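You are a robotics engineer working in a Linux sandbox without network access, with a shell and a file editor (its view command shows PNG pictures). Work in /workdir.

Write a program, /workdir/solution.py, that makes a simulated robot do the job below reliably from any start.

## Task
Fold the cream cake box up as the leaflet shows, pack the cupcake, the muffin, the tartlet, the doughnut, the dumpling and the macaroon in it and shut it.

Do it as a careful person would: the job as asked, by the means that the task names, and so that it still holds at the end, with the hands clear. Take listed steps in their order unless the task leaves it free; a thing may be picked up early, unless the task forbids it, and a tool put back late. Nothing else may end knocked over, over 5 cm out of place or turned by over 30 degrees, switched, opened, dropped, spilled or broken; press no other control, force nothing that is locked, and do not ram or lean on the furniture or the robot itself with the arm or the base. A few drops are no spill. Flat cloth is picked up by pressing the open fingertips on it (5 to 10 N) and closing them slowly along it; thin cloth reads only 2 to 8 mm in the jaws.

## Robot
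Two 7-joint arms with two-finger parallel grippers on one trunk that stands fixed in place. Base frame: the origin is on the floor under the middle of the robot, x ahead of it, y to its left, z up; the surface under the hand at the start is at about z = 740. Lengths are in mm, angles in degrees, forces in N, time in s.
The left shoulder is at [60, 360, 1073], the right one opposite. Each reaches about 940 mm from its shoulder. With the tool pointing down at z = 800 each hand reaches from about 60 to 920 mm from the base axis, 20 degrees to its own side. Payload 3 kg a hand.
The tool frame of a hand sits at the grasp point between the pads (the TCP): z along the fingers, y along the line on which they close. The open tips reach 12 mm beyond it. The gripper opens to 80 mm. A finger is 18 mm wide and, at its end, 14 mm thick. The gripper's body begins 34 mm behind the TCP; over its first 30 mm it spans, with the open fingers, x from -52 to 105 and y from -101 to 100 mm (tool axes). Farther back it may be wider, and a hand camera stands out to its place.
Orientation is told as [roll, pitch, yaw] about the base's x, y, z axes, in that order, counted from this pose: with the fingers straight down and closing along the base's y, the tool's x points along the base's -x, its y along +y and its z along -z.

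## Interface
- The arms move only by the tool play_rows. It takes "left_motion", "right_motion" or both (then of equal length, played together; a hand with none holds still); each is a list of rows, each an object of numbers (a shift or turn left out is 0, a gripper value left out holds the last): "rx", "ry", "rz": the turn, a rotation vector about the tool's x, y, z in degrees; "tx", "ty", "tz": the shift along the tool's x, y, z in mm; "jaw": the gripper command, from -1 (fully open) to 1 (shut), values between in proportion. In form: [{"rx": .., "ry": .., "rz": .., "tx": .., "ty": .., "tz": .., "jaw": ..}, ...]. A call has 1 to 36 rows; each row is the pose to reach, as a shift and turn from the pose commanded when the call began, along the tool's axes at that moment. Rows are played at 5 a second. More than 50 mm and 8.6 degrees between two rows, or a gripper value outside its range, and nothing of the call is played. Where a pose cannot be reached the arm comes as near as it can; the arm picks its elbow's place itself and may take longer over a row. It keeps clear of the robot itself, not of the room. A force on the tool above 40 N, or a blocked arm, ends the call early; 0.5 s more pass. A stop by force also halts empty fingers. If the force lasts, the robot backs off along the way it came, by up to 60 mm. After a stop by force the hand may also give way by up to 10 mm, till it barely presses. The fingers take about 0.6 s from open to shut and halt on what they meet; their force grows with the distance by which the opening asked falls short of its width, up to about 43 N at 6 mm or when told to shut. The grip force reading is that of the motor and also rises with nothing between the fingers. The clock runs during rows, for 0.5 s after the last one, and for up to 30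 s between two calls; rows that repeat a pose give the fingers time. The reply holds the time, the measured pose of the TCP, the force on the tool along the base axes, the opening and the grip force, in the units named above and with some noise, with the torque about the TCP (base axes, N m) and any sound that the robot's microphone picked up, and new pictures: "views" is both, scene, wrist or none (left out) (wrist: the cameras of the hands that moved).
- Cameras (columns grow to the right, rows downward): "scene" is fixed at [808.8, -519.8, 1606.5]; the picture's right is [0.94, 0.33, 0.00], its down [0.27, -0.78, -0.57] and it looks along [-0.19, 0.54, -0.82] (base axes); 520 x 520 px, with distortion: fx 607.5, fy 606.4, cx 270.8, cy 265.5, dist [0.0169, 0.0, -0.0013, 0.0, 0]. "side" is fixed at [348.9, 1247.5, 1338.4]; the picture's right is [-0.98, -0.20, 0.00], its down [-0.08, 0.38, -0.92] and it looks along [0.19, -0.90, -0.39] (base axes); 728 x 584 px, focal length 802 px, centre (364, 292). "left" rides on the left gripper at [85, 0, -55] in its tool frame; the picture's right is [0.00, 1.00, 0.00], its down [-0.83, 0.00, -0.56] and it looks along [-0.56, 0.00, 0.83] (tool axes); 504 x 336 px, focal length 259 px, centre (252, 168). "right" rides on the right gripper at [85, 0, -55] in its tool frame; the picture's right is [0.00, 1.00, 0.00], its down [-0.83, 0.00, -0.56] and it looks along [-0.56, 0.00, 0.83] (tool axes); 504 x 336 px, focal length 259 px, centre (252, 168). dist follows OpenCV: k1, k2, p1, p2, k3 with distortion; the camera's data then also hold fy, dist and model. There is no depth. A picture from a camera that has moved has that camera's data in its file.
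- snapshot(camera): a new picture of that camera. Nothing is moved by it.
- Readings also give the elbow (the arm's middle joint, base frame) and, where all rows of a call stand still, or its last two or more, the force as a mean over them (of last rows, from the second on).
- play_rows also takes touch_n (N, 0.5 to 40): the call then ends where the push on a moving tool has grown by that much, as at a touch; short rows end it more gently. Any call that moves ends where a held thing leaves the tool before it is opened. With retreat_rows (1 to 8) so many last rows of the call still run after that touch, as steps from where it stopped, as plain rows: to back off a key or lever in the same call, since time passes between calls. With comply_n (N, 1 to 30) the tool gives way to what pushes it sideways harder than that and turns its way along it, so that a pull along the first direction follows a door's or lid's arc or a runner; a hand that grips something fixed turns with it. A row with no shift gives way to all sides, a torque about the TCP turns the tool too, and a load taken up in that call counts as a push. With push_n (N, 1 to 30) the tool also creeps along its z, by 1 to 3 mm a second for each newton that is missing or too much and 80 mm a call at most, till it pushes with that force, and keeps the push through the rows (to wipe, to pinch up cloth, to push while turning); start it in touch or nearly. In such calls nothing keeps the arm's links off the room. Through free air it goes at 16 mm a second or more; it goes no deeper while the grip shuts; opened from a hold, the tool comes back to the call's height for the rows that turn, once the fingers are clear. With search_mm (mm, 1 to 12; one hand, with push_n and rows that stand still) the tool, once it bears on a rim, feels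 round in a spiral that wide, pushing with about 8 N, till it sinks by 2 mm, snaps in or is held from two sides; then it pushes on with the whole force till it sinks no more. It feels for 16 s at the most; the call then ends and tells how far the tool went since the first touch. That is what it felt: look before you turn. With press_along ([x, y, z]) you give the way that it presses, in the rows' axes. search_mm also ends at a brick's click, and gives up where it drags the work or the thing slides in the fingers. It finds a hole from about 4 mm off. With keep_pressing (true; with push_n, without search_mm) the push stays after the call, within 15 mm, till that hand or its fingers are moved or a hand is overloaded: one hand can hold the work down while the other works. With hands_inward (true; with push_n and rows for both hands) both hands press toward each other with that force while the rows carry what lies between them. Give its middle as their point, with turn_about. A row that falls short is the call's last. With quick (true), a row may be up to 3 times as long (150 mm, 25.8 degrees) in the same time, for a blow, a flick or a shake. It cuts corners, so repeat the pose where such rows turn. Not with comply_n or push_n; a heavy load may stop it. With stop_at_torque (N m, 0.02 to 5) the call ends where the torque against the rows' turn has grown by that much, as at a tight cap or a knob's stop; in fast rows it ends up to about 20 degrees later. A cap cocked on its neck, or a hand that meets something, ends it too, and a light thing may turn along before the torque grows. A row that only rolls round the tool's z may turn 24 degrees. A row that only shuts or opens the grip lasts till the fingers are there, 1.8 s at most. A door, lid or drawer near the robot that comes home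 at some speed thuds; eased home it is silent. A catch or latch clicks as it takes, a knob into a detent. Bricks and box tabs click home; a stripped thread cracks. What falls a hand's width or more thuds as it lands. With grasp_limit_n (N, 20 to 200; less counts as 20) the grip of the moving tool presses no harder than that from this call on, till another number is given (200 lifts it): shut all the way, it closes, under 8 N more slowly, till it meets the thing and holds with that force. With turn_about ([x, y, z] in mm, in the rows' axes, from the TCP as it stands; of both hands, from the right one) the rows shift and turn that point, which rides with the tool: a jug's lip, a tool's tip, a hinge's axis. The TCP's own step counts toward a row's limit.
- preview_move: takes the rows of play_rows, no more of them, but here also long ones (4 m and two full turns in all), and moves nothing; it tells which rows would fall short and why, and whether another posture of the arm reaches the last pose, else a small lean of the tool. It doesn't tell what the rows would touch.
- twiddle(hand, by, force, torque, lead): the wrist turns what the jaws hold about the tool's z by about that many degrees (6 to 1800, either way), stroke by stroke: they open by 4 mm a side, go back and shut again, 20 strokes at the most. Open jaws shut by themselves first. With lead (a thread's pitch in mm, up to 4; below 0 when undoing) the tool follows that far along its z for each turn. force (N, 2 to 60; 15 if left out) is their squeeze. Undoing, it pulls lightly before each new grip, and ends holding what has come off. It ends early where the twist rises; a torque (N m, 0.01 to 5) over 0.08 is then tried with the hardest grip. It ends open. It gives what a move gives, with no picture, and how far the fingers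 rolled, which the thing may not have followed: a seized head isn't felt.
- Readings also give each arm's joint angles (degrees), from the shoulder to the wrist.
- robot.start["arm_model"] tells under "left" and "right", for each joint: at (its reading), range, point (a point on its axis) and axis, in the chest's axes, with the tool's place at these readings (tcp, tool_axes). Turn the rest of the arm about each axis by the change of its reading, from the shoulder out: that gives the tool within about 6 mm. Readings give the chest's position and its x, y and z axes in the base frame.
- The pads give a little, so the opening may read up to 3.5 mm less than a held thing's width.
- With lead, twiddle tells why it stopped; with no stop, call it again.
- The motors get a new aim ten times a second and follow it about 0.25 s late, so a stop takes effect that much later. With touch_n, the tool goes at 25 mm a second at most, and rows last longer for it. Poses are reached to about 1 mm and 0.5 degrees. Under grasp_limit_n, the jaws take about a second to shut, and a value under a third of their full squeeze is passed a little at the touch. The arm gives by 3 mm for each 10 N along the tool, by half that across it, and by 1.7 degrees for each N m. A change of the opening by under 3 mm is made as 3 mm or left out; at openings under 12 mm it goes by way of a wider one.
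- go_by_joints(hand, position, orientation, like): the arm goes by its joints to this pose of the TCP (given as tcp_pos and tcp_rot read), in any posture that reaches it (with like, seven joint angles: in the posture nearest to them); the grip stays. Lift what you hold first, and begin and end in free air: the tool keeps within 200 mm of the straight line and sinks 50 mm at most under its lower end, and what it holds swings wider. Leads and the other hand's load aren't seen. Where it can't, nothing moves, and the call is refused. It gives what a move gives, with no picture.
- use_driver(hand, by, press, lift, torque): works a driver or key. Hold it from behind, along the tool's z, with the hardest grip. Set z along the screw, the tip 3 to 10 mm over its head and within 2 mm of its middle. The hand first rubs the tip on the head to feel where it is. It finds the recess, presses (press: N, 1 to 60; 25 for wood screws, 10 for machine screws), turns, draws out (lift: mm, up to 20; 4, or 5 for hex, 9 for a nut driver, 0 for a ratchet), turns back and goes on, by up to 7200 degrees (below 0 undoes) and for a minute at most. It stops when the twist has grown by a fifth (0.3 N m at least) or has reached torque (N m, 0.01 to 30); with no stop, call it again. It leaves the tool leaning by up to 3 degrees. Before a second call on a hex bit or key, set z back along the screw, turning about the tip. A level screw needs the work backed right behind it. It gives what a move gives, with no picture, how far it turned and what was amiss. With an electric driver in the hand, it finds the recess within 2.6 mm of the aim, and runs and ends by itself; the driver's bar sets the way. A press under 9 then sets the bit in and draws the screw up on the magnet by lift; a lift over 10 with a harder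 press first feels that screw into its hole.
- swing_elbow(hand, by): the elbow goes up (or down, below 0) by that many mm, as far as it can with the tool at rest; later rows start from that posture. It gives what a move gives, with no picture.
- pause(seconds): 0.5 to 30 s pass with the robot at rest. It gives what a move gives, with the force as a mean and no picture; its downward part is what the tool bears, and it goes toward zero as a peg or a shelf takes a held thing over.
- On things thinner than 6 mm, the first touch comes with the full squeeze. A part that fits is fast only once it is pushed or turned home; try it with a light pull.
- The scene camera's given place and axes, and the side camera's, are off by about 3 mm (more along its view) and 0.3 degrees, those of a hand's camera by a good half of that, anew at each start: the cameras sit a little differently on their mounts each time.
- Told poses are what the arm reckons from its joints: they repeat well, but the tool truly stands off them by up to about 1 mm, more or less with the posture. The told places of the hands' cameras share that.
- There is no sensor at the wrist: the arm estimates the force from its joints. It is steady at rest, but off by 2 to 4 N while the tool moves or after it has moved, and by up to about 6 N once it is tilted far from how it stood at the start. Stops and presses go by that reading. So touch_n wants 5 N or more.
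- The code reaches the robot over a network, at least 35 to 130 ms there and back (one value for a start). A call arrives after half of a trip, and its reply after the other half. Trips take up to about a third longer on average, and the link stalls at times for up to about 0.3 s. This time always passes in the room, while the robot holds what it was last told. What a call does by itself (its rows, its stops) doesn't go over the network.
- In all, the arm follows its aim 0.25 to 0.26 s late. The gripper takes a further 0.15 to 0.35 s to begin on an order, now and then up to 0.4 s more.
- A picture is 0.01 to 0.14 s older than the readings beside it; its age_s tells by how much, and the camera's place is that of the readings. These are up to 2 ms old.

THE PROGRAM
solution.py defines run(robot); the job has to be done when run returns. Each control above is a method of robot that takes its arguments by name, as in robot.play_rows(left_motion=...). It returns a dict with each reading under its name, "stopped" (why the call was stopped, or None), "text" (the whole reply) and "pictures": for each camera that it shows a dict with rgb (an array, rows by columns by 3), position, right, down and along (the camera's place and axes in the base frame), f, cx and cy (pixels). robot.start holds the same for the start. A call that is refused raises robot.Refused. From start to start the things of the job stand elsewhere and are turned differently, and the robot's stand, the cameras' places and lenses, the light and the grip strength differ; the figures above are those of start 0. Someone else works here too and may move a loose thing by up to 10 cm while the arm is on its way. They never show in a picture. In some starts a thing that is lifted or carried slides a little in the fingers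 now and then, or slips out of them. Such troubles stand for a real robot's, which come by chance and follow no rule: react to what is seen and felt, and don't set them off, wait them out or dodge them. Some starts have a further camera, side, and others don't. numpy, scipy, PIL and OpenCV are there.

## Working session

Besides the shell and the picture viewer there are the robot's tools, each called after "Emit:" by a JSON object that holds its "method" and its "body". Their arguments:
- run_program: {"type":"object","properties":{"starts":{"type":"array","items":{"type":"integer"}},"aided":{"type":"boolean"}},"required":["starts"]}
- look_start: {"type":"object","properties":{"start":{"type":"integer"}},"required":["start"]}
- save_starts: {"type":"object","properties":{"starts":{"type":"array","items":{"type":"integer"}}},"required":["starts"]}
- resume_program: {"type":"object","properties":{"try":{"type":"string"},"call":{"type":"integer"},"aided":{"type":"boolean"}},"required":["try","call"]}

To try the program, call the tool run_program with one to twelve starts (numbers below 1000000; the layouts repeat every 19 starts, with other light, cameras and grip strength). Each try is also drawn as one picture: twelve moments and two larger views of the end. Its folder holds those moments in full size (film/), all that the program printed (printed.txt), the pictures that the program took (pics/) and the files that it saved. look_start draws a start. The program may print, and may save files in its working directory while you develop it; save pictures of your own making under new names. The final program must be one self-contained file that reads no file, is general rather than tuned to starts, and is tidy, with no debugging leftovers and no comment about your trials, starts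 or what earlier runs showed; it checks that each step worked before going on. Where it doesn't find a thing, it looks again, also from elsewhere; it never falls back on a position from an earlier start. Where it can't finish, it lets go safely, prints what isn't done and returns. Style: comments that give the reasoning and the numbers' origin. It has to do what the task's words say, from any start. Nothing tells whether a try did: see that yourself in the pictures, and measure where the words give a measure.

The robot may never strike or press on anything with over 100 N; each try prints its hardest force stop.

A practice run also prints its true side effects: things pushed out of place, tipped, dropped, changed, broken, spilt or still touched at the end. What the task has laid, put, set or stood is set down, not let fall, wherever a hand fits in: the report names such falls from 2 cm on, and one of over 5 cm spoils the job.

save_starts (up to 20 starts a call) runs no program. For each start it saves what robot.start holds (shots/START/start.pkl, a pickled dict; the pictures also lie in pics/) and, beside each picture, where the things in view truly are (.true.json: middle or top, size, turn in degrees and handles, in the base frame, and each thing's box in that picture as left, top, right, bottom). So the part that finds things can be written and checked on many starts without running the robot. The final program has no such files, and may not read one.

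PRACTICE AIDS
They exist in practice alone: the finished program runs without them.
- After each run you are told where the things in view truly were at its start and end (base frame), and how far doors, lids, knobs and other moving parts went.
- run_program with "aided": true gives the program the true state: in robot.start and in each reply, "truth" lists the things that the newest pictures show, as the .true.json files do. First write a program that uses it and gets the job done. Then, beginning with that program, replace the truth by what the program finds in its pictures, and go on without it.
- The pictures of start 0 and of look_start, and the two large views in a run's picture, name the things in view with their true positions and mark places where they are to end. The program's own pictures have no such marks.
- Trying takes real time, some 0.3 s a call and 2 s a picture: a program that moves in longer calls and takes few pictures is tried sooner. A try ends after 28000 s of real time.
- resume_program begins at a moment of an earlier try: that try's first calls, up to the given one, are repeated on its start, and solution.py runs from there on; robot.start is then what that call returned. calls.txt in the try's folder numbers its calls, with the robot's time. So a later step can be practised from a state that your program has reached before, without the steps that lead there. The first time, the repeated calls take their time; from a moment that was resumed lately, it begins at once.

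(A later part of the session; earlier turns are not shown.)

```bash
cd /workdir && cat src/h_pack.py src/j_job.py src/z_run.py
```

```text
# ---------------------------------------------------------------------------- packing
# Two rows of three with 7 mm between the cups, so that slanting jaws find room in the gaps. The
# back row comes first, so that nothing is carried over what is packed.
SLOTS = [(u, v) for v in (31, -22) for u in (0, 53, -53)]
GRIP_HEIGHT = 21       # of the TCP over a cup's foot: the pads then meet its rim
# The pads touch a cup at 44.6 mm. A firm pastry then resists with 3 N a mm, a soft one with 0.5,
# and 7 N dents them. So the jaws are asked for less, try by try, till a light force is felt.
SQUEEZES = (43.7, 42.4)
LIGHT_GRIP = 1.2


def apart(pastries, pose):
    """All but the pastry between the jaws."""
    return [p for p in pastries if np.linalg.norm(p - pose.p[:2]) > CUP]


class Packer(Folder):
    def grips(self, spot, floor, opening, others):
        """Ways for a hand to come down round a cup that stands at this spot and height."""
        things = np.vstack([self.leaflet, self.standing(spacing=4)] + [pastry_shape(*p)[0] for p in others])
        options = []
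        for yaw, pitch in product(range(0, 360, 15), (0, 14, 35)):
            pose = Pose(np.r_[spot[:2], TABLE + floor + GRIP_HEIGHT], upright(self.box.yaw + yaw, pitch), opening)
            gap = min(hand_gap(shifted(pose, z * UP), things) for z in (0, 15, 30, 55))
            if gap > 0.5:
                options += [Option(hand, [hovering(pose), pose], pitch / 10 + 8 / (gap + 1), pitch) for hand in HANDS]
        return self.in_reach(options)[0]

    def free_slots(self, others):
        slots = [self.box.point(*slot)[:2] for slot in SLOTS]
        return [slot for slot in slots if all(np.linalg.norm(slot - p) > 2 * CUP for p in others)]

    def errands(self):
        """Yields what could be moved next and where to, the best first. Each place is a spot and its height."""
        middle, everything = self.box.origin[:2], self.loose + self.boxed
        slots = self.free_slots([])
        astray = [(p, CARD) for p in self.boxed if np.linalg.norm(slots - p, axis=1).min() > 12]
        sources = astray + [(p, 0) for p in sorted(self.loose, key=lambda p: np.linalg.norm(p - middle))]
        for source in sources:
            for slot in self.free_slots([p for p in everything if p is not source[0]]):
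                yield source, (slot, CARD)
        # The hand has to lean to reach far, but can't lean in the box. It then sets the pastry down half way.
        taken = np.vstack([self.box.rim()[:, :2], self.leaflet[:, :2], *everything])
        for source, spot in product(sources, (self.box.point(u, v)[:2] for v in (-170, -240) for u in (0, -80, 80))):
            if np.linalg.norm(taken - spot, axis=1).min() > 75 and cv2.pointPolygonTest(self.table, tuple(spot), True) > 50:
                yield source, (spot, 0)

    def go_for_pastry(self):
        """Takes a hand high over the next pastry. Returns that hand and its poses for taking and for setting down."""
        for (spot, floor), goal in self.errands():
            others = [p for p in self.loose + self.boxed if p is not spot]
            ways = [(take.cost + put.cost + abs(arm.yaw(take.poses[0]) - arm.yaw(put.poses[0])) / 60, take, put)
                    for take, put in product(self.grips(spot, floor, 52 if floor else 58, others), self.grips(*goal, 50, others))
                    if (take.hand, take.how) == (put.hand, put.how) for arm in [self.arms[take.hand]]]
            for _, take, put in sorted(ways, key=lambda way: way[0])[:4]:
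                hand, other = take.hand, OTHER[take.hand]
                legs = self.legs({other: self.home(other, self.aim[other]), hand: shifted(take.poses[0], 60 * UP)})
                if legs and self.rehearse(legs + [(hand, take.poses + put.poses)]):
                    self.follow(legs)
                    return hand, take.poses[1], put.poses[1]
        raise Setback('no pastry can be taken')

    def centre_on(self, hand, pose):
        """The pose, moved to where the hand's own camera sees the pastry."""
        self.wait(0.5)
        views = self.views('scene', hand)
        floor = pose.p[2] - TABLE - GRIP_HEIGHT
        if floor < 1:
            spot = min(self.pastries_in(views), key=lambda p: np.linalg.norm(p - pose.p[:2]), default=pose.p[:2])
            spot = fit(views[1:], lambda p: pastry_shape(*p), spot, [6, 6])
            if np.linalg.norm(spot - pose.p[:2]) > 14 or not borne_out(views[1:], pastry_shape(*spot)):
                self.loose = apart(self.loose, pose)
                self.vacant.append(pose.p[:2])
                raise Setback('the pastry has been moved')
            pose = pose._replace(p=np.r_[spot, pose.p[2]])
            self.loose = apart(self.loose, pose) + [spot]
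        if self.strike_off(views):
            raise Setback('another pastry has been moved')
        self.avoid(apart(self.loose + self.boxed, pose))
        return pose

    def grip_lightly(self, hand, pose):
        for opening in SQUEEZES:
            # The last step is as short as can be, since a fast touch makes the jaws bite.
            self.move(hand, [pose._replace(w=opening + k * JAW_STEP) for k in (2, 1, 0) for _ in range(4)])
            forces = []
            for _ in range(3):
                self.wait(0.5)
                forces.append(self.reply[hand + '_grip_force'])
            if min(forces) > LIGHT_GRIP:        # a bite passes within a second, and holds nothing
                break

    def carry(self, hand, goal):
        """Keeps a pastry just higher than the others wherever the walls allow, in case it slips."""
        def lowered(pose):
            low = at_height(pose, TABLE + GRIP_HEIGHT + 38)
            return low if hand_gap(low, walls) > 45 else pose

        walls, start = np.vstack([self.standing(), self.leaflet]), self.aim[hand]
        way = self.route(hand, hovering(start), hovering(goal)._replace(w=start.w), self.aim[OTHER[hand]], 6)
        if way is None:
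            raise Setback('there is no way to carry the pastry')
        self.move(hand, [shifted(start, 4 * UP), lowered(hovering(start))], 8)
        if bare_share(self.views(hand), self.pose(hand).p + circle(10, 0)) > 0.6:
            raise Dropped('the pastry is not in the fingers')
        self.move(hand, [lowered(pose) for pose in self.rows(hand, way, 16, hovering(start))] + way[-1:], 20)

    def set_down(self, hand, pose):
        pose = pose._replace(w=self.aim[hand].w)
        with suppress(Setback):             # what counts is where the hand gets to
            self.move(hand, [hovering(pose), shifted(pose, 8 * UP), shifted(pose, 3 * UP), pose], 9)
        if np.linalg.norm(self.pose(hand).p - pose.p) > 8:
            raise Setback('the pastry cannot be set down there')
        self.move(hand, [shifted(pose, z * UP)._replace(w=50) for z in (0, 0, 0, 0, 6, 14, 24, 36, 50)])

    def pack_one(self):
        hand, take, put = self.go_for_pastry()
        take = self.centre_on(hand, take)
        self.move(hand, [hovering(take)], 20)
        take = self.centre_on(hand, take)
        self.move(hand, [hovering(take), take], 10)
        self.loose = apart(self.loose, take)
        self.grip_lightly(hand, take)
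        try:
            self.carry(hand, put)
            slot = self.box.local(put.p)
            views = self.confirm(hand, OTHER[hand])
            put = put._replace(p=self.box.point(*slot))
            if any(np.linalg.norm(p - put.p[:2]) < 1.8 * CUP for p in find_boxed(views[1:2], self.box, 0.55)):
                raise Setback('the place in the box is taken')
            self.set_down(hand, put)
        except Dropped:
            raise
        except Setback:
            # The jaws open for a fresh look, so the pastry first goes back to where it stood.
            with suppress(Setback):
                self.move(hand, [hovering(self.aim[hand])], 10)
            self.set_down(hand, take)
            raise

# ---------------------------------------------------------------------------- the job
class Job(Shutter):
    def keep_looking(self, look):
        for _ in range(3):
            try:
                return look()
            except Setback as setback:
                print('Looking again:', setback)
        raise Unfinished('the work cannot be seen')

    def attempt(self, stroke, *arguments):
        try:
            stroke(*arguments)
        except Setback as setback:
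            print('Setback:', setback)
        self.keep_looking(self.look)

    def until(self, done, what, stroke, *arguments, tries=12):
        """Repeats a stroke until it is seen to have worked."""
        for _ in range(tries):
            if not done():
                self.attempt(stroke, *arguments)
        if not done():
            raise Unfinished(what)

    def fold(self, name, enough, stroke, *arguments):
        self.until(lambda: self.box.angles[name] >= enough, f'the {name} does not stay folded', stroke, *arguments)

    def withdraw(self):
        """Lets go, and takes each hand straight up as far as it will go."""
        for hand in HANDS:
            with suppress(Setback):
                pose = self.aim[hand]._replace(w=min(80, self.pose(hand).w + 8))
                self.move(hand, [pose] * 4 + [at_height(pose, max(pose.p[2], TABLE + 230))], 10)

    def make_room(self):
        for _ in range(3):
            placing = next(self.placings(1.5), None)
            if placing is None:
                break
            self.attempt(self.slide, placing)

    def fold_up(self):
        if self.box.angles['front wall'] < 80:
            self.make_room()
            # A side that stands would be in the way of the hand that holds while the other one is lifted.
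            for enough, name in product((18, 77), ('right side', 'left side')):
                self.fold(name, enough, self.fold_side, name)
                if 77 <= self.box.angles[name] < 84:        # leaning out, it would hold its ears up into the inner wall's way
                    self.attempt(self.fold_side, name)
            # Ears left a little open are pushed home by their wall and so lie close against it.
            for (end, rest), side in product((('front', 77), ('back', 84)), HANDS):
                self.fold(f'{side} {end} ear', rest - 15, self.fold_ear, f'{side} {end} ear', rest)
            self.until(self.locked, 'the front wall does not lock', self.fold_front, tries=18)
        self.make_room()
        # A wing that leans out by over 5 degrees lands on the side's edge, and its angle is seen to 3 degrees.
        for side in HANDS:
            self.fold(side + ' lid wing', 88, self.fold_on_lid, side + ' lid wing')
        # The lid has no catch. It is held by its flap's spring against the inner wall, so that is bent only half way.
        self.fold('lid flap', 30, self.fold_on_lid, 'lid flap')
        # Let go at once, the lid falls back far enough to be out of the way of the packing.
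        self.until(lambda: self.box.slope() > 30, 'the lid does not rise', self.raise_lid, 102, 0.5)

    def pack(self):
        self.until(lambda: len(self.boxed) == PASTRIES, 'some pastries are not in the box', self.pack_one, tries=3 * PASTRIES)

    def shut(self):
        # Held well past upright, both creases take a set, which leaves less spring for the flap to hold.
        for _ in range(3):
            if self.box.slope() < 56:
                self.attempt(self.raise_lid, 134, 4)
        self.until(lambda: self.box.slope() > 178, 'the lid does not stay shut', self.shut_lid, tries=4)


def run(robot):
    job = Job(robot)
    steps = [('folding the box', job.fold_up), ('packing the pastries', job.pack), ('shutting the lid', job.shut)]
    try:
        job.keep_looking(job.survey)
        while steps:
            steps[0][1]()
            steps.pop(0)
        print('The box is folded, packed and shut.')
    except Exception as reason:             # whatever has gone wrong, the hands are to end clear of the work
        print(f'Not done, since {reason}:', ', '.join(name for name, _ in steps))
        job.withdraw()
```

```bash
cd /workdir && cat src/a_head.py src/c_arm.py
```

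```text
"""Fold the cake box, pack the six pastries and shut the lid."""
import heapq
import re
from collections import namedtuple
from contextlib import suppress
from functools import lru_cache
from itertools import chain, islice, permutations, product

import cv2
import numpy as np
from scipy import ndimage, signal
from scipy.spatial import KDTree
from scipy.spatial.transform import Rotation

HANDS = ('left', 'right')
OTHER = {'left': 'right', 'right': 'left'}
UP = np.array([0.0, 0.0, 1.0])
DOWNWARD = np.diag([-1.0, 1.0, -1.0])      # the tool's axes at roll, pitch and yaw 0
TABLE = 740.0

Pose = namedtuple('Pose', 'p R w')         # TCP, tool axes as columns, opening of the jaws


class Setback(Exception):
    """A step has gone wrong; it can be tried again after a fresh look."""


class Dropped(Setback):
    """The hand does not hold what it should."""


class Unfinished(Exception):
    """A step has failed too often."""


def unit(v):
    v = np.asarray(v, float)
    return v / max(np.linalg.norm(v), 1e-12)


def cos_sin(degrees):
    return np.cos(np.radians(degrees)), np.sin(np.radians(degrees))


def bearing(v):
    return np.degrees(np.arctan2(v[1], v[0]))


def wrap(degrees):
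    return (degrees + 180) % 360 - 180


def turn(axis, degrees):
    x, y, z = unit(axis)
    c, s = cos_sin(degrees)
    K = np.array([[0, -z, y], [z, 0, -x], [-y, x, 0]])
    return np.eye(3) + s * K + (1 - c) * K @ K


def shifted(pose, by):
    return pose._replace(p=pose.p + by)


# ---------------------------------------------------------------------------- hands and arms
TIP = 12.0             # the fingertips' end along the tool's z
HALF_FINGER = 8.75     # half a finger's width
FINGER = 14.0          # a fingertip's thickness
# The hand as boxes (x, y and z from-to in tool axes): body, plug, camera with its arm, wrist.
BODY = [(-31, 31, -45, 45, -105, -34), (-26, 26, -80, 80, -105, -34), (-20, 20, -102, 102, -110, -34),
        (-52, -28, -22, 22, -77, -42), (72, 110, -16, 16, -80, -47), (30, 75, -7, 7, -95, -65),
        (-44, 44, -44, 44, -230, -105), (-45, 0, 40, 80, -150, -105), (-12, 12, -84, -44, -126, -105)]
# The whole arm as spheres: on the hand (x, y, z, radius), on the forearm, which bulges to one
# side (back from the wrist, sideways, radius), and two at the elbow.
HAND_BALLS = np.array([(0, y, -72, 42) for y in (-72, -25, 25, 72)] + [(90, 0, -63, 28), (0, -45, -10, 28), (0, 45, -10, 28)]
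                      + [(0, 0, z, 47) for z in (-140, -175, -210, -245)])
FOREARM_BALLS = np.array([(0, -9, 52), (0, 35, 52), (0, 82, 50), (50, 95, 34), (95, 88, 32), (140, 80, 32),
                          (180, 50, 44), (220, 0, 56), (275, 0, 56), (330, 0, 56)])
RADII = np.r_[HAND_BALLS[:, 3], FOREARM_BALLS[:, 2], 62, 62]


def hand_boxes(opening, fingers=True):
    """Middles and half sizes of the boxes that make up a hand."""
    boxes = list(BODY)
    for a, b, top, end in ((0, FINGER, -7, TIP), (5, 22, -21, -7), (11, 26, -41, -21)) if fingers else ():
        a, b = a + opening / 2, b + opening / 2
        boxes += [(-9, 9, a, b, top, end), (-9, 9, -b, -a, top, end)]
    boxes = np.array(boxes, float).reshape(-1, 3, 2)
    return boxes.mean(2), np.diff(boxes)[..., 0] / 2


@lru_cache(None)
def hand_skin(opening):
    points = []
    for middle, half in zip(*hand_boxes(opening)):
        grid = np.stack(np.meshgrid(*[np.linspace(-1, 1, int(h / 9) + 2) for h in half]), -1).reshape(-1, 3)
        points.append(middle + grid[(abs(grid) == 1).any(1)] * half)
    return np.vstack(points)


def hand_points(pose):
    return hand_skin(round(pose.w)) @ pose.R.T + pose.p


def hand_gap(pose, points, fingers=True):
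    """Least distance from a hand to some points; 60 stands for anything more."""
    local = (points - pose.p) @ pose.R
    local = local[(abs(local - [30, 0, -110]) < [142, 162, 182]).all(1)]
    if not len(local):
        return 60.0
    middle, half = hand_boxes(pose.w, fingers)
    d = abs(local[:, None] - middle) - half
    return min(60.0, (np.linalg.norm(np.maximum(d, 0), axis=2) + np.minimum(d.max(2), 0)).min())


def lean_and_yaw(R):
    """An orientation as a yaw followed by a lean (a level rotation vector)."""
    axis = np.array([R[1, 2], -R[0, 2], 0])
    lean = unit(axis) * np.arctan2(np.linalg.norm(axis), -R[2, 2])
    return lean, bearing((R[1, 1] - R[0, 0], -R[1, 0] - R[0, 1]))


class Arm:
    """One arm's kinematics after robot.start['arm_model'], for many poses at once."""

    def __init__(self, start, hand):
        model = start['arm_model'][hand]
        axes, origin = np.array(start['chest axes']).T, np.array(start['chest position'])
        self.at, self.range = np.radians(model['at']), np.radians(model['range'])
        self.points = np.array(model['point']) @ axes.T + origin
        self.axes = np.array([unit(axes @ a) for a in model['axis']])
        self.tool = Pose(axes @ model['tcp'] + origin, axes @ np.array(model['tool_axes']).T, 80)
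        self.shoulder = self.points[0]

    def forward(self, q):
        R, t = np.tile(np.eye(3), (len(q), 1, 1)), np.zeros((len(q), 3))
        points, axes = [], []
        for i, (point, axis) in enumerate(zip(self.points, self.axes)):
            points.append(R @ point + t)
            axes.append(R @ axis)
            R = R @ Rotation.from_rotvec(np.outer(q[:, i] - self.at[i], axis)).as_matrix()
            t = points[-1] - R @ point
        return R @ self.tool.p + t, R @ self.tool.R, np.stack(points, 1), np.stack(axes, 1)

    def easy_yaw(self, p):
        """The yaw at which the last joint stands in the middle of its range."""
        return bearing(p - self.shoulder) + np.sign(self.axes[6, 2]) * np.degrees(self.range[6].mean())

    def twist(self, pose):
        return wrap(lean_and_yaw(pose.R)[1] - self.easy_yaw(pose.p))

    def yaw(self, pose):
        """A pose's yaw, counted the way round that the last joint can go."""
        return self.easy_yaw(pose.p) + self.twist(pose)

    def carried(self, pose, p):
        """The pose taken to another place without turning the last joint."""
        return Pose(p, turn(UP, bearing(p - self.shoulder) - bearing(pose.p - self.shoulder)) @ pose.R, pose.w)

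    def solve(self, poses, joints):
        """For each pose: whether it is in reach with 4 degrees to spare, and the arm's spheres there."""
        p, R = np.array([pose.p for pose in poses]), np.array([pose.R for pose in poses])
        q = np.tile(np.radians(joints), (len(p), 1))
        tcp, tool, _, _ = self.forward(q[:1])
        now = Pose(tcp[0], tool[0], 0)
        swing = np.radians(bearing((p - self.shoulder).T) - bearing(now.p - self.shoulder))
        q[:, 0] += np.sign(self.axes[0, 2]) * swing
        q[:, 6] += np.sign(self.axes[6, 2]) * (np.radians(np.array([self.yaw(x) for x in poses]) - self.yaw(now)) - swing)
        low, high = (self.range + np.radians([4, -4])).T
        low[3] = np.radians(36)            # the arm is stretched out at 27 degrees
        free = np.ones_like(q)             # a joint at its limit leaves the work to the others
        for _ in range(30):
            tcp, tool, points, axes = self.forward(q)
            error = np.c_[(p - tcp) / 300, Rotation.from_matrix(R @ tool.transpose(0, 2, 1)).as_rotvec()]
            size = np.linalg.norm(error, axis=1)
            J = np.concatenate([np.cross(axes, tcp[:, None] - points) / 300, axes], 2) * free[..., None]
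            error *= np.minimum(1, 0.3 / (size + 1e-9))[:, None]
            step = J @ np.linalg.solve(J.transpose(0, 2, 1) @ J + 2e-3 * np.eye(6), error[..., None])
            q = np.clip(q + free * step[..., 0], low, high)
            free = np.where((q > low) & (q < high), 1, 0.15)
        wrist, elbow = points[:, 5], points[:, 3]
        back = axes[:, 4] * np.sign((axes[:, 4] * (elbow - wrist)).sum(1))[:, None]
        spheres = ([tcp + tool @ ball[:3] for ball in HAND_BALLS]
                   + [wrist + a * back - b * axes[:, 5] for a, b, _ in FOREARM_BALLS]
                   + [elbow + k * axes[:, 3] for k in (-50, 50)])
        return size < 0.003, np.stack(spheres, 1)

    def give(self, p, force):
        """How far past its true place the tool must be aimed to exert this force (mm per N, as felt)."""
        R = turn(UP, bearing(p - self.shoulder))
        return R @ np.array([[0.3, 0, 0.17], [0, 0.55, 0], [0.17, 0, 0.5]]) @ R.T @ force


def arm_gap(a, b):
    """Least distance between two arms' spheres; leading axes are kept."""
    d = np.linalg.norm(a[..., :, None, :] - b[..., None, :, :], axis=-1)
    d[..., :9, :9] = np.inf                # hand against hand is left to the finer boxes
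    return (d - RADII[:, None] - RADII).min((-1, -2))


def told(base, poses):
    """Poses as the robot wants them: shifts and turns from a base pose, in its axes."""
    rows, last = [], np.zeros(3)
    for pose in poses:
        spin = Rotation.from_matrix(base.R.T @ pose.R).as_rotvec(degrees=True)
        last = min((spin, spin - 360 * unit(spin)), key=lambda r: np.linalg.norm(r - last))
        values = np.r_[(pose.p - base.p) @ base.R, last, np.clip(1 - pose.w / 40, -1, 1)]
        rows.append(dict(zip(('tx', 'ty', 'tz', 'rx', 'ry', 'rz', 'jaw'), values.tolist())))
    return rows


class Motion:
    """Plays poses given in the base frame and keeps track of what is commanded."""

    def __init__(self, robot):
        self.robot = robot
        self.reply = robot.start
        self.clicks = 0
        self.arms = {hand: Arm(robot.start, hand) for hand in HANDS}
        self.aim = {hand: self.pose(hand) for hand in HANDS}

    def pose(self, hand):
        R = Rotation.from_euler('xyz', self.reply[hand + '_tcp_rot'], degrees=True).as_matrix() @ DOWNWARD
        return Pose(np.array(self.reply[hand + '_tcp_pos'], float), R, self.reply[hand + '_grip_width'])

    def force(self, hand):
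        return np.array(self.reply[hand + '_wrist_force'], float)

    def solve(self, hand, poses):
        return self.arms[hand].solve(poses, self.reply[hand + '_joint angles'])

    def rows(self, hand, way, step=45, start=None, degrees=7):
        """Cuts a way into rows of at most so many mm and degrees."""
        arm, rows, a = self.arms[hand], [], start or self.aim[hand]
        for b in way:
            leans = np.array([lean_and_yaw(x.R)[0] for x in (a, b)])
            yaws = np.array([arm.yaw(a), arm.yaw(b)])
            angle = np.hypot(np.degrees(np.linalg.norm(leans[1] - leans[0])), yaws[1] - yaws[0])
            n = int(np.ceil(max(np.linalg.norm(b.p - a.p) / step, angle / degrees, 1) - 1e-6))
            for k in np.arange(1, n + 1) / n:
                mix = np.array([1 - k, k])
                R = Rotation.from_rotvec(mix @ leans).as_matrix() @ turn(UP, mix @ yaws) @ DOWNWARD
                rows.append(Pose(a.p + k * (b.p - a.p), R, b.w))
            a = b
        return rows

    def braked(self, hand, rows):
        """Adds rows so that the fingertips slow down to 10 mm/s as they near the table: a blow grows with speed."""
        eased = [self.aim[hand]]
        for pose in rows:
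            while True:
                high, low = (hand_points(x)[:, 2].min() - TABLE for x in (eased[-1], pose))
                parts = (high - low) / max(2.05, (high - 6) / 2.5)
                if parts <= 1:
                    break
                eased.append(Pose(eased[-1].p + (pose.p - eased[-1].p) / (parts + 0.05), pose.R, pose.w))
            eased.append(pose)
        return eased[1:]

    def play(self, ways, step=45, **options):
        """Takes one hand or both along their ways. A stop, or a row that falls short, is a setback."""
        rows = {hand: self.braked(hand, self.rows(hand, way, step)) for hand, way in ways.items()}
        count, first = max(map(len, rows.values())), 0
        rows = {hand: poses + [poses[-1]] * (count - len(poses)) for hand, poses in rows.items()}
        while first < count:
            motion = {hand + '_motion': told(self.aim[hand], poses[first:first + 36]) for hand, poses in rows.items()}
            try:
                reply = self.robot.play_rows(**motion, **options)
            except self.robot.Refused as refusal:
                raise Setback(str(refusal)) from refusal
            ended = re.search(r'stopped in row (\d+)', reply['text'])
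            first = min(count, first + (max(1, int(ended[1])) if ended else 36))
            self.aim.update({hand: poses[first - 1] for hand, poses in rows.items()})
            self.take(reply, rows)

    def rehearse(self, legs):
        """Asks the robot whether its arms could make these moves, one after the other."""
        states = [dict(self.aim)]
        for hand, way in legs:
            states += [{**states[-1], hand: pose} for pose in self.rows(hand, way, 500, states[-1][hand], 80)]
        motion = {hand + '_motion': told(self.aim[hand], [state[hand] for state in states[1:37]]) for hand, _ in legs}
        try:
            return 'short' not in self.robot.preview_move(**motion)['text']
        except self.robot.Refused:
            return False

    def reckon_anew(self, hand):
        """An unloaded hand stands within about a millimetre and half a degree of what is commanded."""
        aim, pose = self.aim[hand], self.pose(hand)
        if np.linalg.norm(pose.p - aim.p) > 1.7 or abs(pose.R - aim.R).max() > 0.015:
            self.aim[hand] = pose._replace(w=aim.w)

    def take(self, reply, moved=()):
        self.reply = reply
        self.clicks += reply['text'].count('click')
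        trouble = reply['stopped'] or ('a pose was out of reach' if 'out of reach' in reply['text'] else '')
        if trouble:
            # The robot now holds the poses that it got to; an overload also lets the other hand go slack.
            for hand in HANDS:
                if hand in moved or np.linalg.norm(self.force(hand)) < 14:
                    self.reckon_anew(hand)
            # A light grip is often taken for a lost one; the pictures tell whether it is.
            if 'left the tool' not in trouble:
                raise Setback(trouble)

    def move(self, hand, way, step=45, **options):
        self.play({hand: way}, step, **options)

    def wait(self, seconds):
        self.take(self.robot.pause(seconds=seconds))
```

```bash
cd /workdir && grep -n "" runs/138_start237/log.txt | sed -n '1,400p' | grep -n -i -A14 "mark 29\|^[0-9]*:29 " | cut -c1-260 | head -70; ls runs/138_start237 | head -30
```

```text
calls.txt
film
film.png
log.txt
marks.pkl
pics
printed.txt
solution.py
v001.pkl
v002.pkl
v003.pkl
v004.pkl
v005.pkl
v006.pkl
v007.pkl
v008.pkl
v009.pkl
v010.pkl
v011.pkl
v012.pkl
v013.pkl
v014.pkl
v015.pkl
v016.pkl
v017.pkl
v018.pkl
v019.pkl
v020.pkl
v021.pkl
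v022.pkl
```

```bash
cd /workdir && grep -n "raise_lid" runs/138_start237/log.txt | head; L=$(grep -n "raise_lid" runs/138_start237/log.txt | tail -1 | cut -d: -f1); sed -n "$L,+45p" runs/138_start237/log.txt | cut -c1-330; cat dev/food.py; cat dev/lib.py
```

```text
420:== 28 raise_lid 
429:28 raise_lid  t1386 v58: BW=21 ANG ERR {'LLW': (96, 90.0)} real 1780
430:== 29 raise_lid 
437:29 raise_lid  t1429 v60: BW=35 lid=3 ANG ERR {'LLW': (96, 90.0)} real 1823
29 raise_lid  t1429 v60: BW=35 lid=3 ANG ERR {'LLW': (96, 90.0)} real 1823
== 30 pack_one 
  r 1443.1 [  59.4 -158.3   21.4] e [0.4 0.2 0.4] F [-0.6 -2.8 -0.1] w 58.0 0.1 | oF [ 0.   0.6 -0.2]
  r 1446.5 [  60.1 -159.3   21.2] e [ 1.1 -0.9  0.2] F [-0.4 -2.  -0.1] w 44.0 0.5 | oF [ 0.1  0.6 -0.2]
  r 1453.0 [  60.1 -159.3   21.2] e [ 1.1 -0.9  0.2] F [-0.4 -1.8 -0.1] w 42.7 3.0 | oF [ 0.2  0.5 -0.2]
  GRIP macaroon right [ 3.8 -1.1] 0 42.4 42.7 2.8
 confirm v64 [0. 0.] 0.0  FOOD ERR [('macaroon', 217)]
  r 1464.3 [ 1.  30.6 24.3] e [ 1.  -0.4  0.5] F [ 0.2 -1.2 -1.2] w 42.7 3.1 | oF [ 0.6  0.5 -0.6]
30 pack_one  t1492 v67:  food 5+0 ANG ERR {'LLW': (96, 90.0)} FOOD ERR [('macaroon', 224)] real 1883
== 31 pack_one 
  l 1506.6 [ -69.5 -171.4   20.1] e [ 0.7  0.8 -0.9] F [ 0.9 -0.6 -0.5] w 58.0 0.0 | oF [-0.1 -1.7 -1.9]
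  l 1510.0 [ -69.5 -171.4   20.1] e [ 0.7  0.8 -0.9] F [ 0.8 -0.6 -0.6] w 41.9 1.3 | oF [-0.1 -1.7 -1.9]
  TXT ['stopped in row 12 (left hand): the held thing left the tool; the commanded pose is now the measured one']
  l 1516.3 [ -69.5 -171.4   20.1] e [ 0.7  0.8 -0.9] F [ 0.7 -0.5 -0.6] w 42.1 1.3 | oF [-0.1 -1.7 -2. ]
  GRIP doughnut left [ 0.1 -1.1] 0 42.4 42.2 0.9
 confirm v71 [0. 0.] 0.0  FOOD ERR [('doughnut', 295), ('macaroon', 298)]
  l 1527.7 [ 0.9 32.2 33. ] e [0.9 1.2 9.2] F [-6.  -0.1 25.7] w 42.6 2.8 | oF [-0.4 -2.3 -2.3]
  l 1536.8 [ -69.5 -171.3   19.8] e [ 0.7  0.9 -1.2] F [ 1.1 -1.4 -0.6] w 42.0 0.2 | oF [ 0.1 -1.8 -2.5]
! Setback: the pastry cannot be set down there
  RECKON right [-0.1  0.8  2.3] 0.2
31 pack_one  t1568 v74:  food 4+1 ANG ERR {'LLW': (96, 90.0)} FOOD ERR [('macaroon', 106)] real 1953
== 32 pack_one 
  l 1586.3 [  20.  -259.6   19.7] e [ 0.4  0.9 -1.3] F [ 1.3 -0.5  0.3] w 58.0 0.0 | oF [-0.1 -2.2 -2. ]
  l 1594.5 [  20.1 -259.4   19.6] e [ 0.6  1.1 -1.4] F [ 2.1 -0.3  0.2] w 44.2 0.8 | oF [-0.2 -2.1 -2. ]
  TXT ['stopped in row 12 (left hand): the held thing left the tool; the commanded pose is now the measured one']
  RECKON left [ 0.7  1.1 -1.4] 0.2
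  RECKON right [-1.4  0.6 -0.9] 0.2
  l 1600.7 [  20.1 -259.4   19.6] e [ 0.6  1.1 -1.4] F [ 2.  -0.2  0.3] w 42.2 0.3 | oF [-0.2 -2.1 -2. ]
  GRIP cupcake left [ 1.3 -0.8] 0 42.4 42.2 0.7
 confirm v78 [0. 0.] 0.0  FOOD ERR [('cupcake', 103), ('macaroon', 106)]
  l 1613.4 [ 1.9 32.2 34.2] e [ 1.9  1.2 10.4] F [-3.2  2.4 24.6] w 42.4 1.3 | oF [ 0.2 -1.7 -2.2]
  l 1625.0 [  19.7 -259.8   21.3] e [0.1 0.7 0.3] F [ 0.6 -1.4 -0.7] w 42.1 0.1 | oF [-0.5 -2.9 -2. ]
! Setback: the pastry cannot be set down there
32 pack_one  t1657 v81:  food 3+2 ANG ERR {'LLW': (96, 90.0)} FOOD ERR [('macaroon', 59)] real 2040
== 33 pack_one 
  l 1675.2 [ 150.2 -234.7   21.1] e [-0.  -0.   0.1] F [ 0.2 -0.3 -0.1] w 58.0 0.0 | oF [-0.2 -0.5 -2.2]
  l 1678.4 [ 150.2 -234.7   21.1] e [-0.  -0.   0.1] F [ 0.2 -0.3 -0.1] w 44.2 0.2 | oF [-0.2 -0.5 -2.2]
  TXT ['stopped in row 11 (left hand): the held thing left the tool; the commanded pose is now the measured one']
  l 1685.0 [ 150.2 -234.7   21.1] e [-0.  -0.   0.1] F [ 0.2 -0.2 -0.1] w 42.2 0.3 | oF [-0.2 -0.4 -2.1]
  GRIP dumpling left [ 1.9 -1.3] 0 42.4 42.2 0.6
 confirm v85 [0. 0.] 0.0  FOOD ERR [('dumpling', 57), ('macaroon', 59)]
  l 1697.7 [ 0.9 31.6 33.9] e [ 0.9  0.6 10.1] F [-3.2  4.1 22.9] w 42.5 1.7 | oF [ 0.  -1.5 -1.3]
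  l 1709.4 [ 150.1 -234.2   21.6] e [-0.1  0.5  0.6] F [-0.1  0.6  0.4] w 42.1 0.1 | oF [ 0.5 -1.1 -2.6]
! Setback: the pastry cannot be set down there
  RECKON right [-0.9  0.4 -1.4] 0.4
33 pack_one  t1742 v88:  food 2+2 ANG ERR {'LLW': (96, 90.0)} FOOD ERR [('dumpling', 39), ('macaroon', 63)] real 2118
exec(open('/workdir/dev/lib.py').read())
import os
from multiprocessing import Pool
def old(views):
    radius = np.hypot(*(np.mgrid[-8:9, -8:9] * PLAN_STEP))
    disc, ring = (mask / mask.sum() for mask in (radius <= CUP - 5, (radius >= CUP + 3) & (radius <= CUP + 9)))
    return sum(np.maximum(cv2.filter2D(t, -1, ring) - 0.25, 0) - 3 * cv2.filter2D(t, -1, disc) for t in (plan_view(v,CUP_HEIGHT) for v in views))
def new(rd,r0,r1,th,k):
    def f(views):
        radius = np.hypot(*(np.mgrid[-8:9, -8:9] * PLAN_STEP))
        disc, ring = (mask / mask.sum() for mask in (radius <= rd, (radius >= r0) & (radius <= r1)))
        F=lambda t,m: cv2.filter2D(t,-1,m,borderType=cv2.BORDER_CONSTANT)
        return sum(np.maximum(F(t, ring) - th, 0)/(1-th) - k * F(t, disc) for t in (np.maximum(plan_view(v,CUP_HEIGHT),plan_view(v,0)) for v in views))
    return f
VAR=[old,new(13,25,31,0.5,2),new(13,25,31,0.5,3),new(13,25,31,0.55,3),new(10,25,31,0.55,3)]
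def peaks(score,n=14):
    out=[]
    for _ in range(n):
        i=np.unravel_index(np.argmax(score),score.shape); out.append((PLAN[i][:2],score[i])); score[np.linalg.norm(PLAN-PLAN[i],axis=2)<39]=-9
    return out
def one(run):
    n=int(run.split('start')[1])%19; _,T,_=shot(n); P=np.array([T[f]['centre'][:2] for f in FOOD])
    N=[os.path.basename(f)[:-4] for f in sorted(glob.glob(f'/workdir/runs/{run}/pics/0[0-3]?_*.png')) if 'side' not in f][:9]
    V=[pic(run,x) for x in N]; R=[]; M={c:np.zeros(6) for c in CAMERAS}
    for v in V: v.mount=M[v.name]
    b=T['cream cake box']; fit_box(V[:2]+V[4:],Box(*b['centre'][:2],b['yaw']),mounts=True)
    for views in (V[:2]+V[4:],V[3:]):
        r=[]
        for f in VAR:
            pk=peaks(f(views)); tr=[max([s for q,s in pk if np.linalg.norm(q-p)<16]+[-1]) for p in P]
            r.append((min(tr),max(s for q,s in pk if np.linalg.norm(P-q,axis=1).min()>=16),max(min(np.linalg.norm(q-p) for q,s in pk) for p in P)))
        R.append(r)
    return R
runs=sorted(os.path.basename(d) for g in('112','124','125') for d in glob.glob(f'/workdir/runs/{g}_*'))
with Pool(2) as Q: R=np.array(Q.map(one,runs))
np.set_printoptions(precision=2)
for s in (0,1):
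    for k in range(len(VAR)):
        x=R[:,s,k]; print(s,k,'true',np.sort(x[:,0])[:5],'phantom',np.sort(x[:,1])[-4:],'margin',np.sort(x[:,0]-x[:,1])[:4],'err',np.sort(x[:,2])[-4:],runs[np.argmin(x[:,0]-x[:,1])])
import glob,pickle,json,time,sys
exec(''.join(open(f).read() for f in sorted(glob.glob('/workdir/src/[a-y]_*.py'))))
np.set_printoptions(suppress=True,linewidth=200,precision=1)
def draw(view,shapes,sc=1.5,pts=()):
    im=cv2.resize(np.ascontiguousarray(np.asarray(view.picture['rgb'])[...,::-1]),None,fx=sc,fy=sc,interpolation=cv2.INTER_CUBIC)
    for sh in shapes:
        px=view.project(np.vstack(sh)); mix,P,out=view.silhouette(sh,px); e=view.edges(P,out,3)
        for q,x in zip(P,e): cv2.circle(im,tuple(int(round(v)) for v in (q+.5)*sc-.5),1,(255,0,0) if abs(x)<1.2 else (0,0,255),-1)
    for p in pts:
        for q in view.project(p):
            if np.isfinite(q).all(): cv2.circle(im,tuple(int(round(v)) for v in (q+.5)*sc-.5),1,(255,0,255),-1)
    return im
def tile(ims,cols,f='/workdir/dev/a.png'):
    H=max(i.shape[0] for i in ims); W=max(i.shape[1] for i in ims)
    ims=[cv2.copyMakeBorder(i,0,H-i.shape[0],0,W-i.shape[1],0) for i in ims]
    while len(ims)%cols: ims.append(ims[0]*0)
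    cv2.imwrite(f,np.vstack([np.hstack(ims[i:i+cols]) for i in range(0,len(ims),cols)]))
def shot(n,cams=('scene','left','right')):
    s=pickle.load(open(f'/workdir/shots/{n}/start.pkl','rb')); T={t['name']:t for c in('scene','side','left','right') for t in json.load(open(f'/workdir/shots/{n}/pics/000_{c}.true.json'))['things']}
    return [View(c,s['pictures'][c],np.zeros(6)) for c in cams],T,s
FOOD=('cupcake','muffin','tartlet','doughnut','dumpling','macaroon')
def load(run,v):
    d=pickle.load(open(f'/workdir/runs/{run}/v{v:03}.pkl','rb')); st=d['state']
    class R:
        Refused=KeyError
        start=dict(st['reply'],arm_model=st['arm_model'])
        def preview_move(s,**k): return {'text':''}
    s=Job(R()); s.aim={h:Pose(*p) for h,p in st['aim'].items()}; s.box=Box(*st['box']); s.__dict__.update(st['keep'])
    return s,[View(n,p,s.mounts[n]) for n,p in d['pics'].items()],d['T']
def pic(run,name):
    p=json.load(open(f'/workdir/runs/{run}/pics/{name}.json')); p['rgb']=cv2.imread(f'/workdir/runs/{run}/pics/{name}.png')[...,::-1]; p['position']=np.array(p['position'])
    return View(name.split('_')[1],p,np.zeros(6))
def snaps(run,call,n=3):
    """views taken by snapshot calls from that call number on"""
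    import os
    C=[int(l.split()[0]) for l in open(f'/workdir/runs/{run}/calls.txt') if 'snapshot' in l]
    N=sorted((os.path.basename(f)[:-4] for f in glob.glob(f'/workdir/runs/{run}/pics/*.png')),key=lambda x:int(x.split('_')[0])); N=[x for x in N if not x.startswith('000_')]
    assert len(N)==len(C); i=C.index(call); return [pic(run,x) for x in N[i:i+n]]
def looks(run):
    L=[l.split() for l in open(f'/workdir/runs/{run}/calls.txt') if l.split()[0].isdigit()]
    return [int(L[i][0]) for i in range(len(L)) if L[i][3]=='pause' and [x[3] for x in L[i+1:i+4]]==['snapshot']*3]
def surveyed(run):
    """a Job that has done its survey on the pictures of an unaided run; j.at(call) feeds it a later look"""
    n=int(run.split('start')[1]); st=pickle.load(open(f'/workdir/shots/{n%19}/start.pkl','rb'))
    st['pictures']={c:pic(run,'000_'+c).picture for c in CAMERAS}
    class R:
        Refused=KeyError; start=st
        def preview_move(s,**k): return {'text':''}
    class J(Job):
        def look_from(s,g):
            V=snaps(run,s.queue.pop(0)+1) if s.queue else s.V
            for v in V: v.mount=s.mounts[v.name]
            s.V=V; return list(V)
        def at(s,call,guesses=()):
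            s.queue=[call]; s.guesses=list(guesses); s.look(); return s.V
    j=J(R()); j.queue=looks(run)[:2]; j.survey(); return j
```

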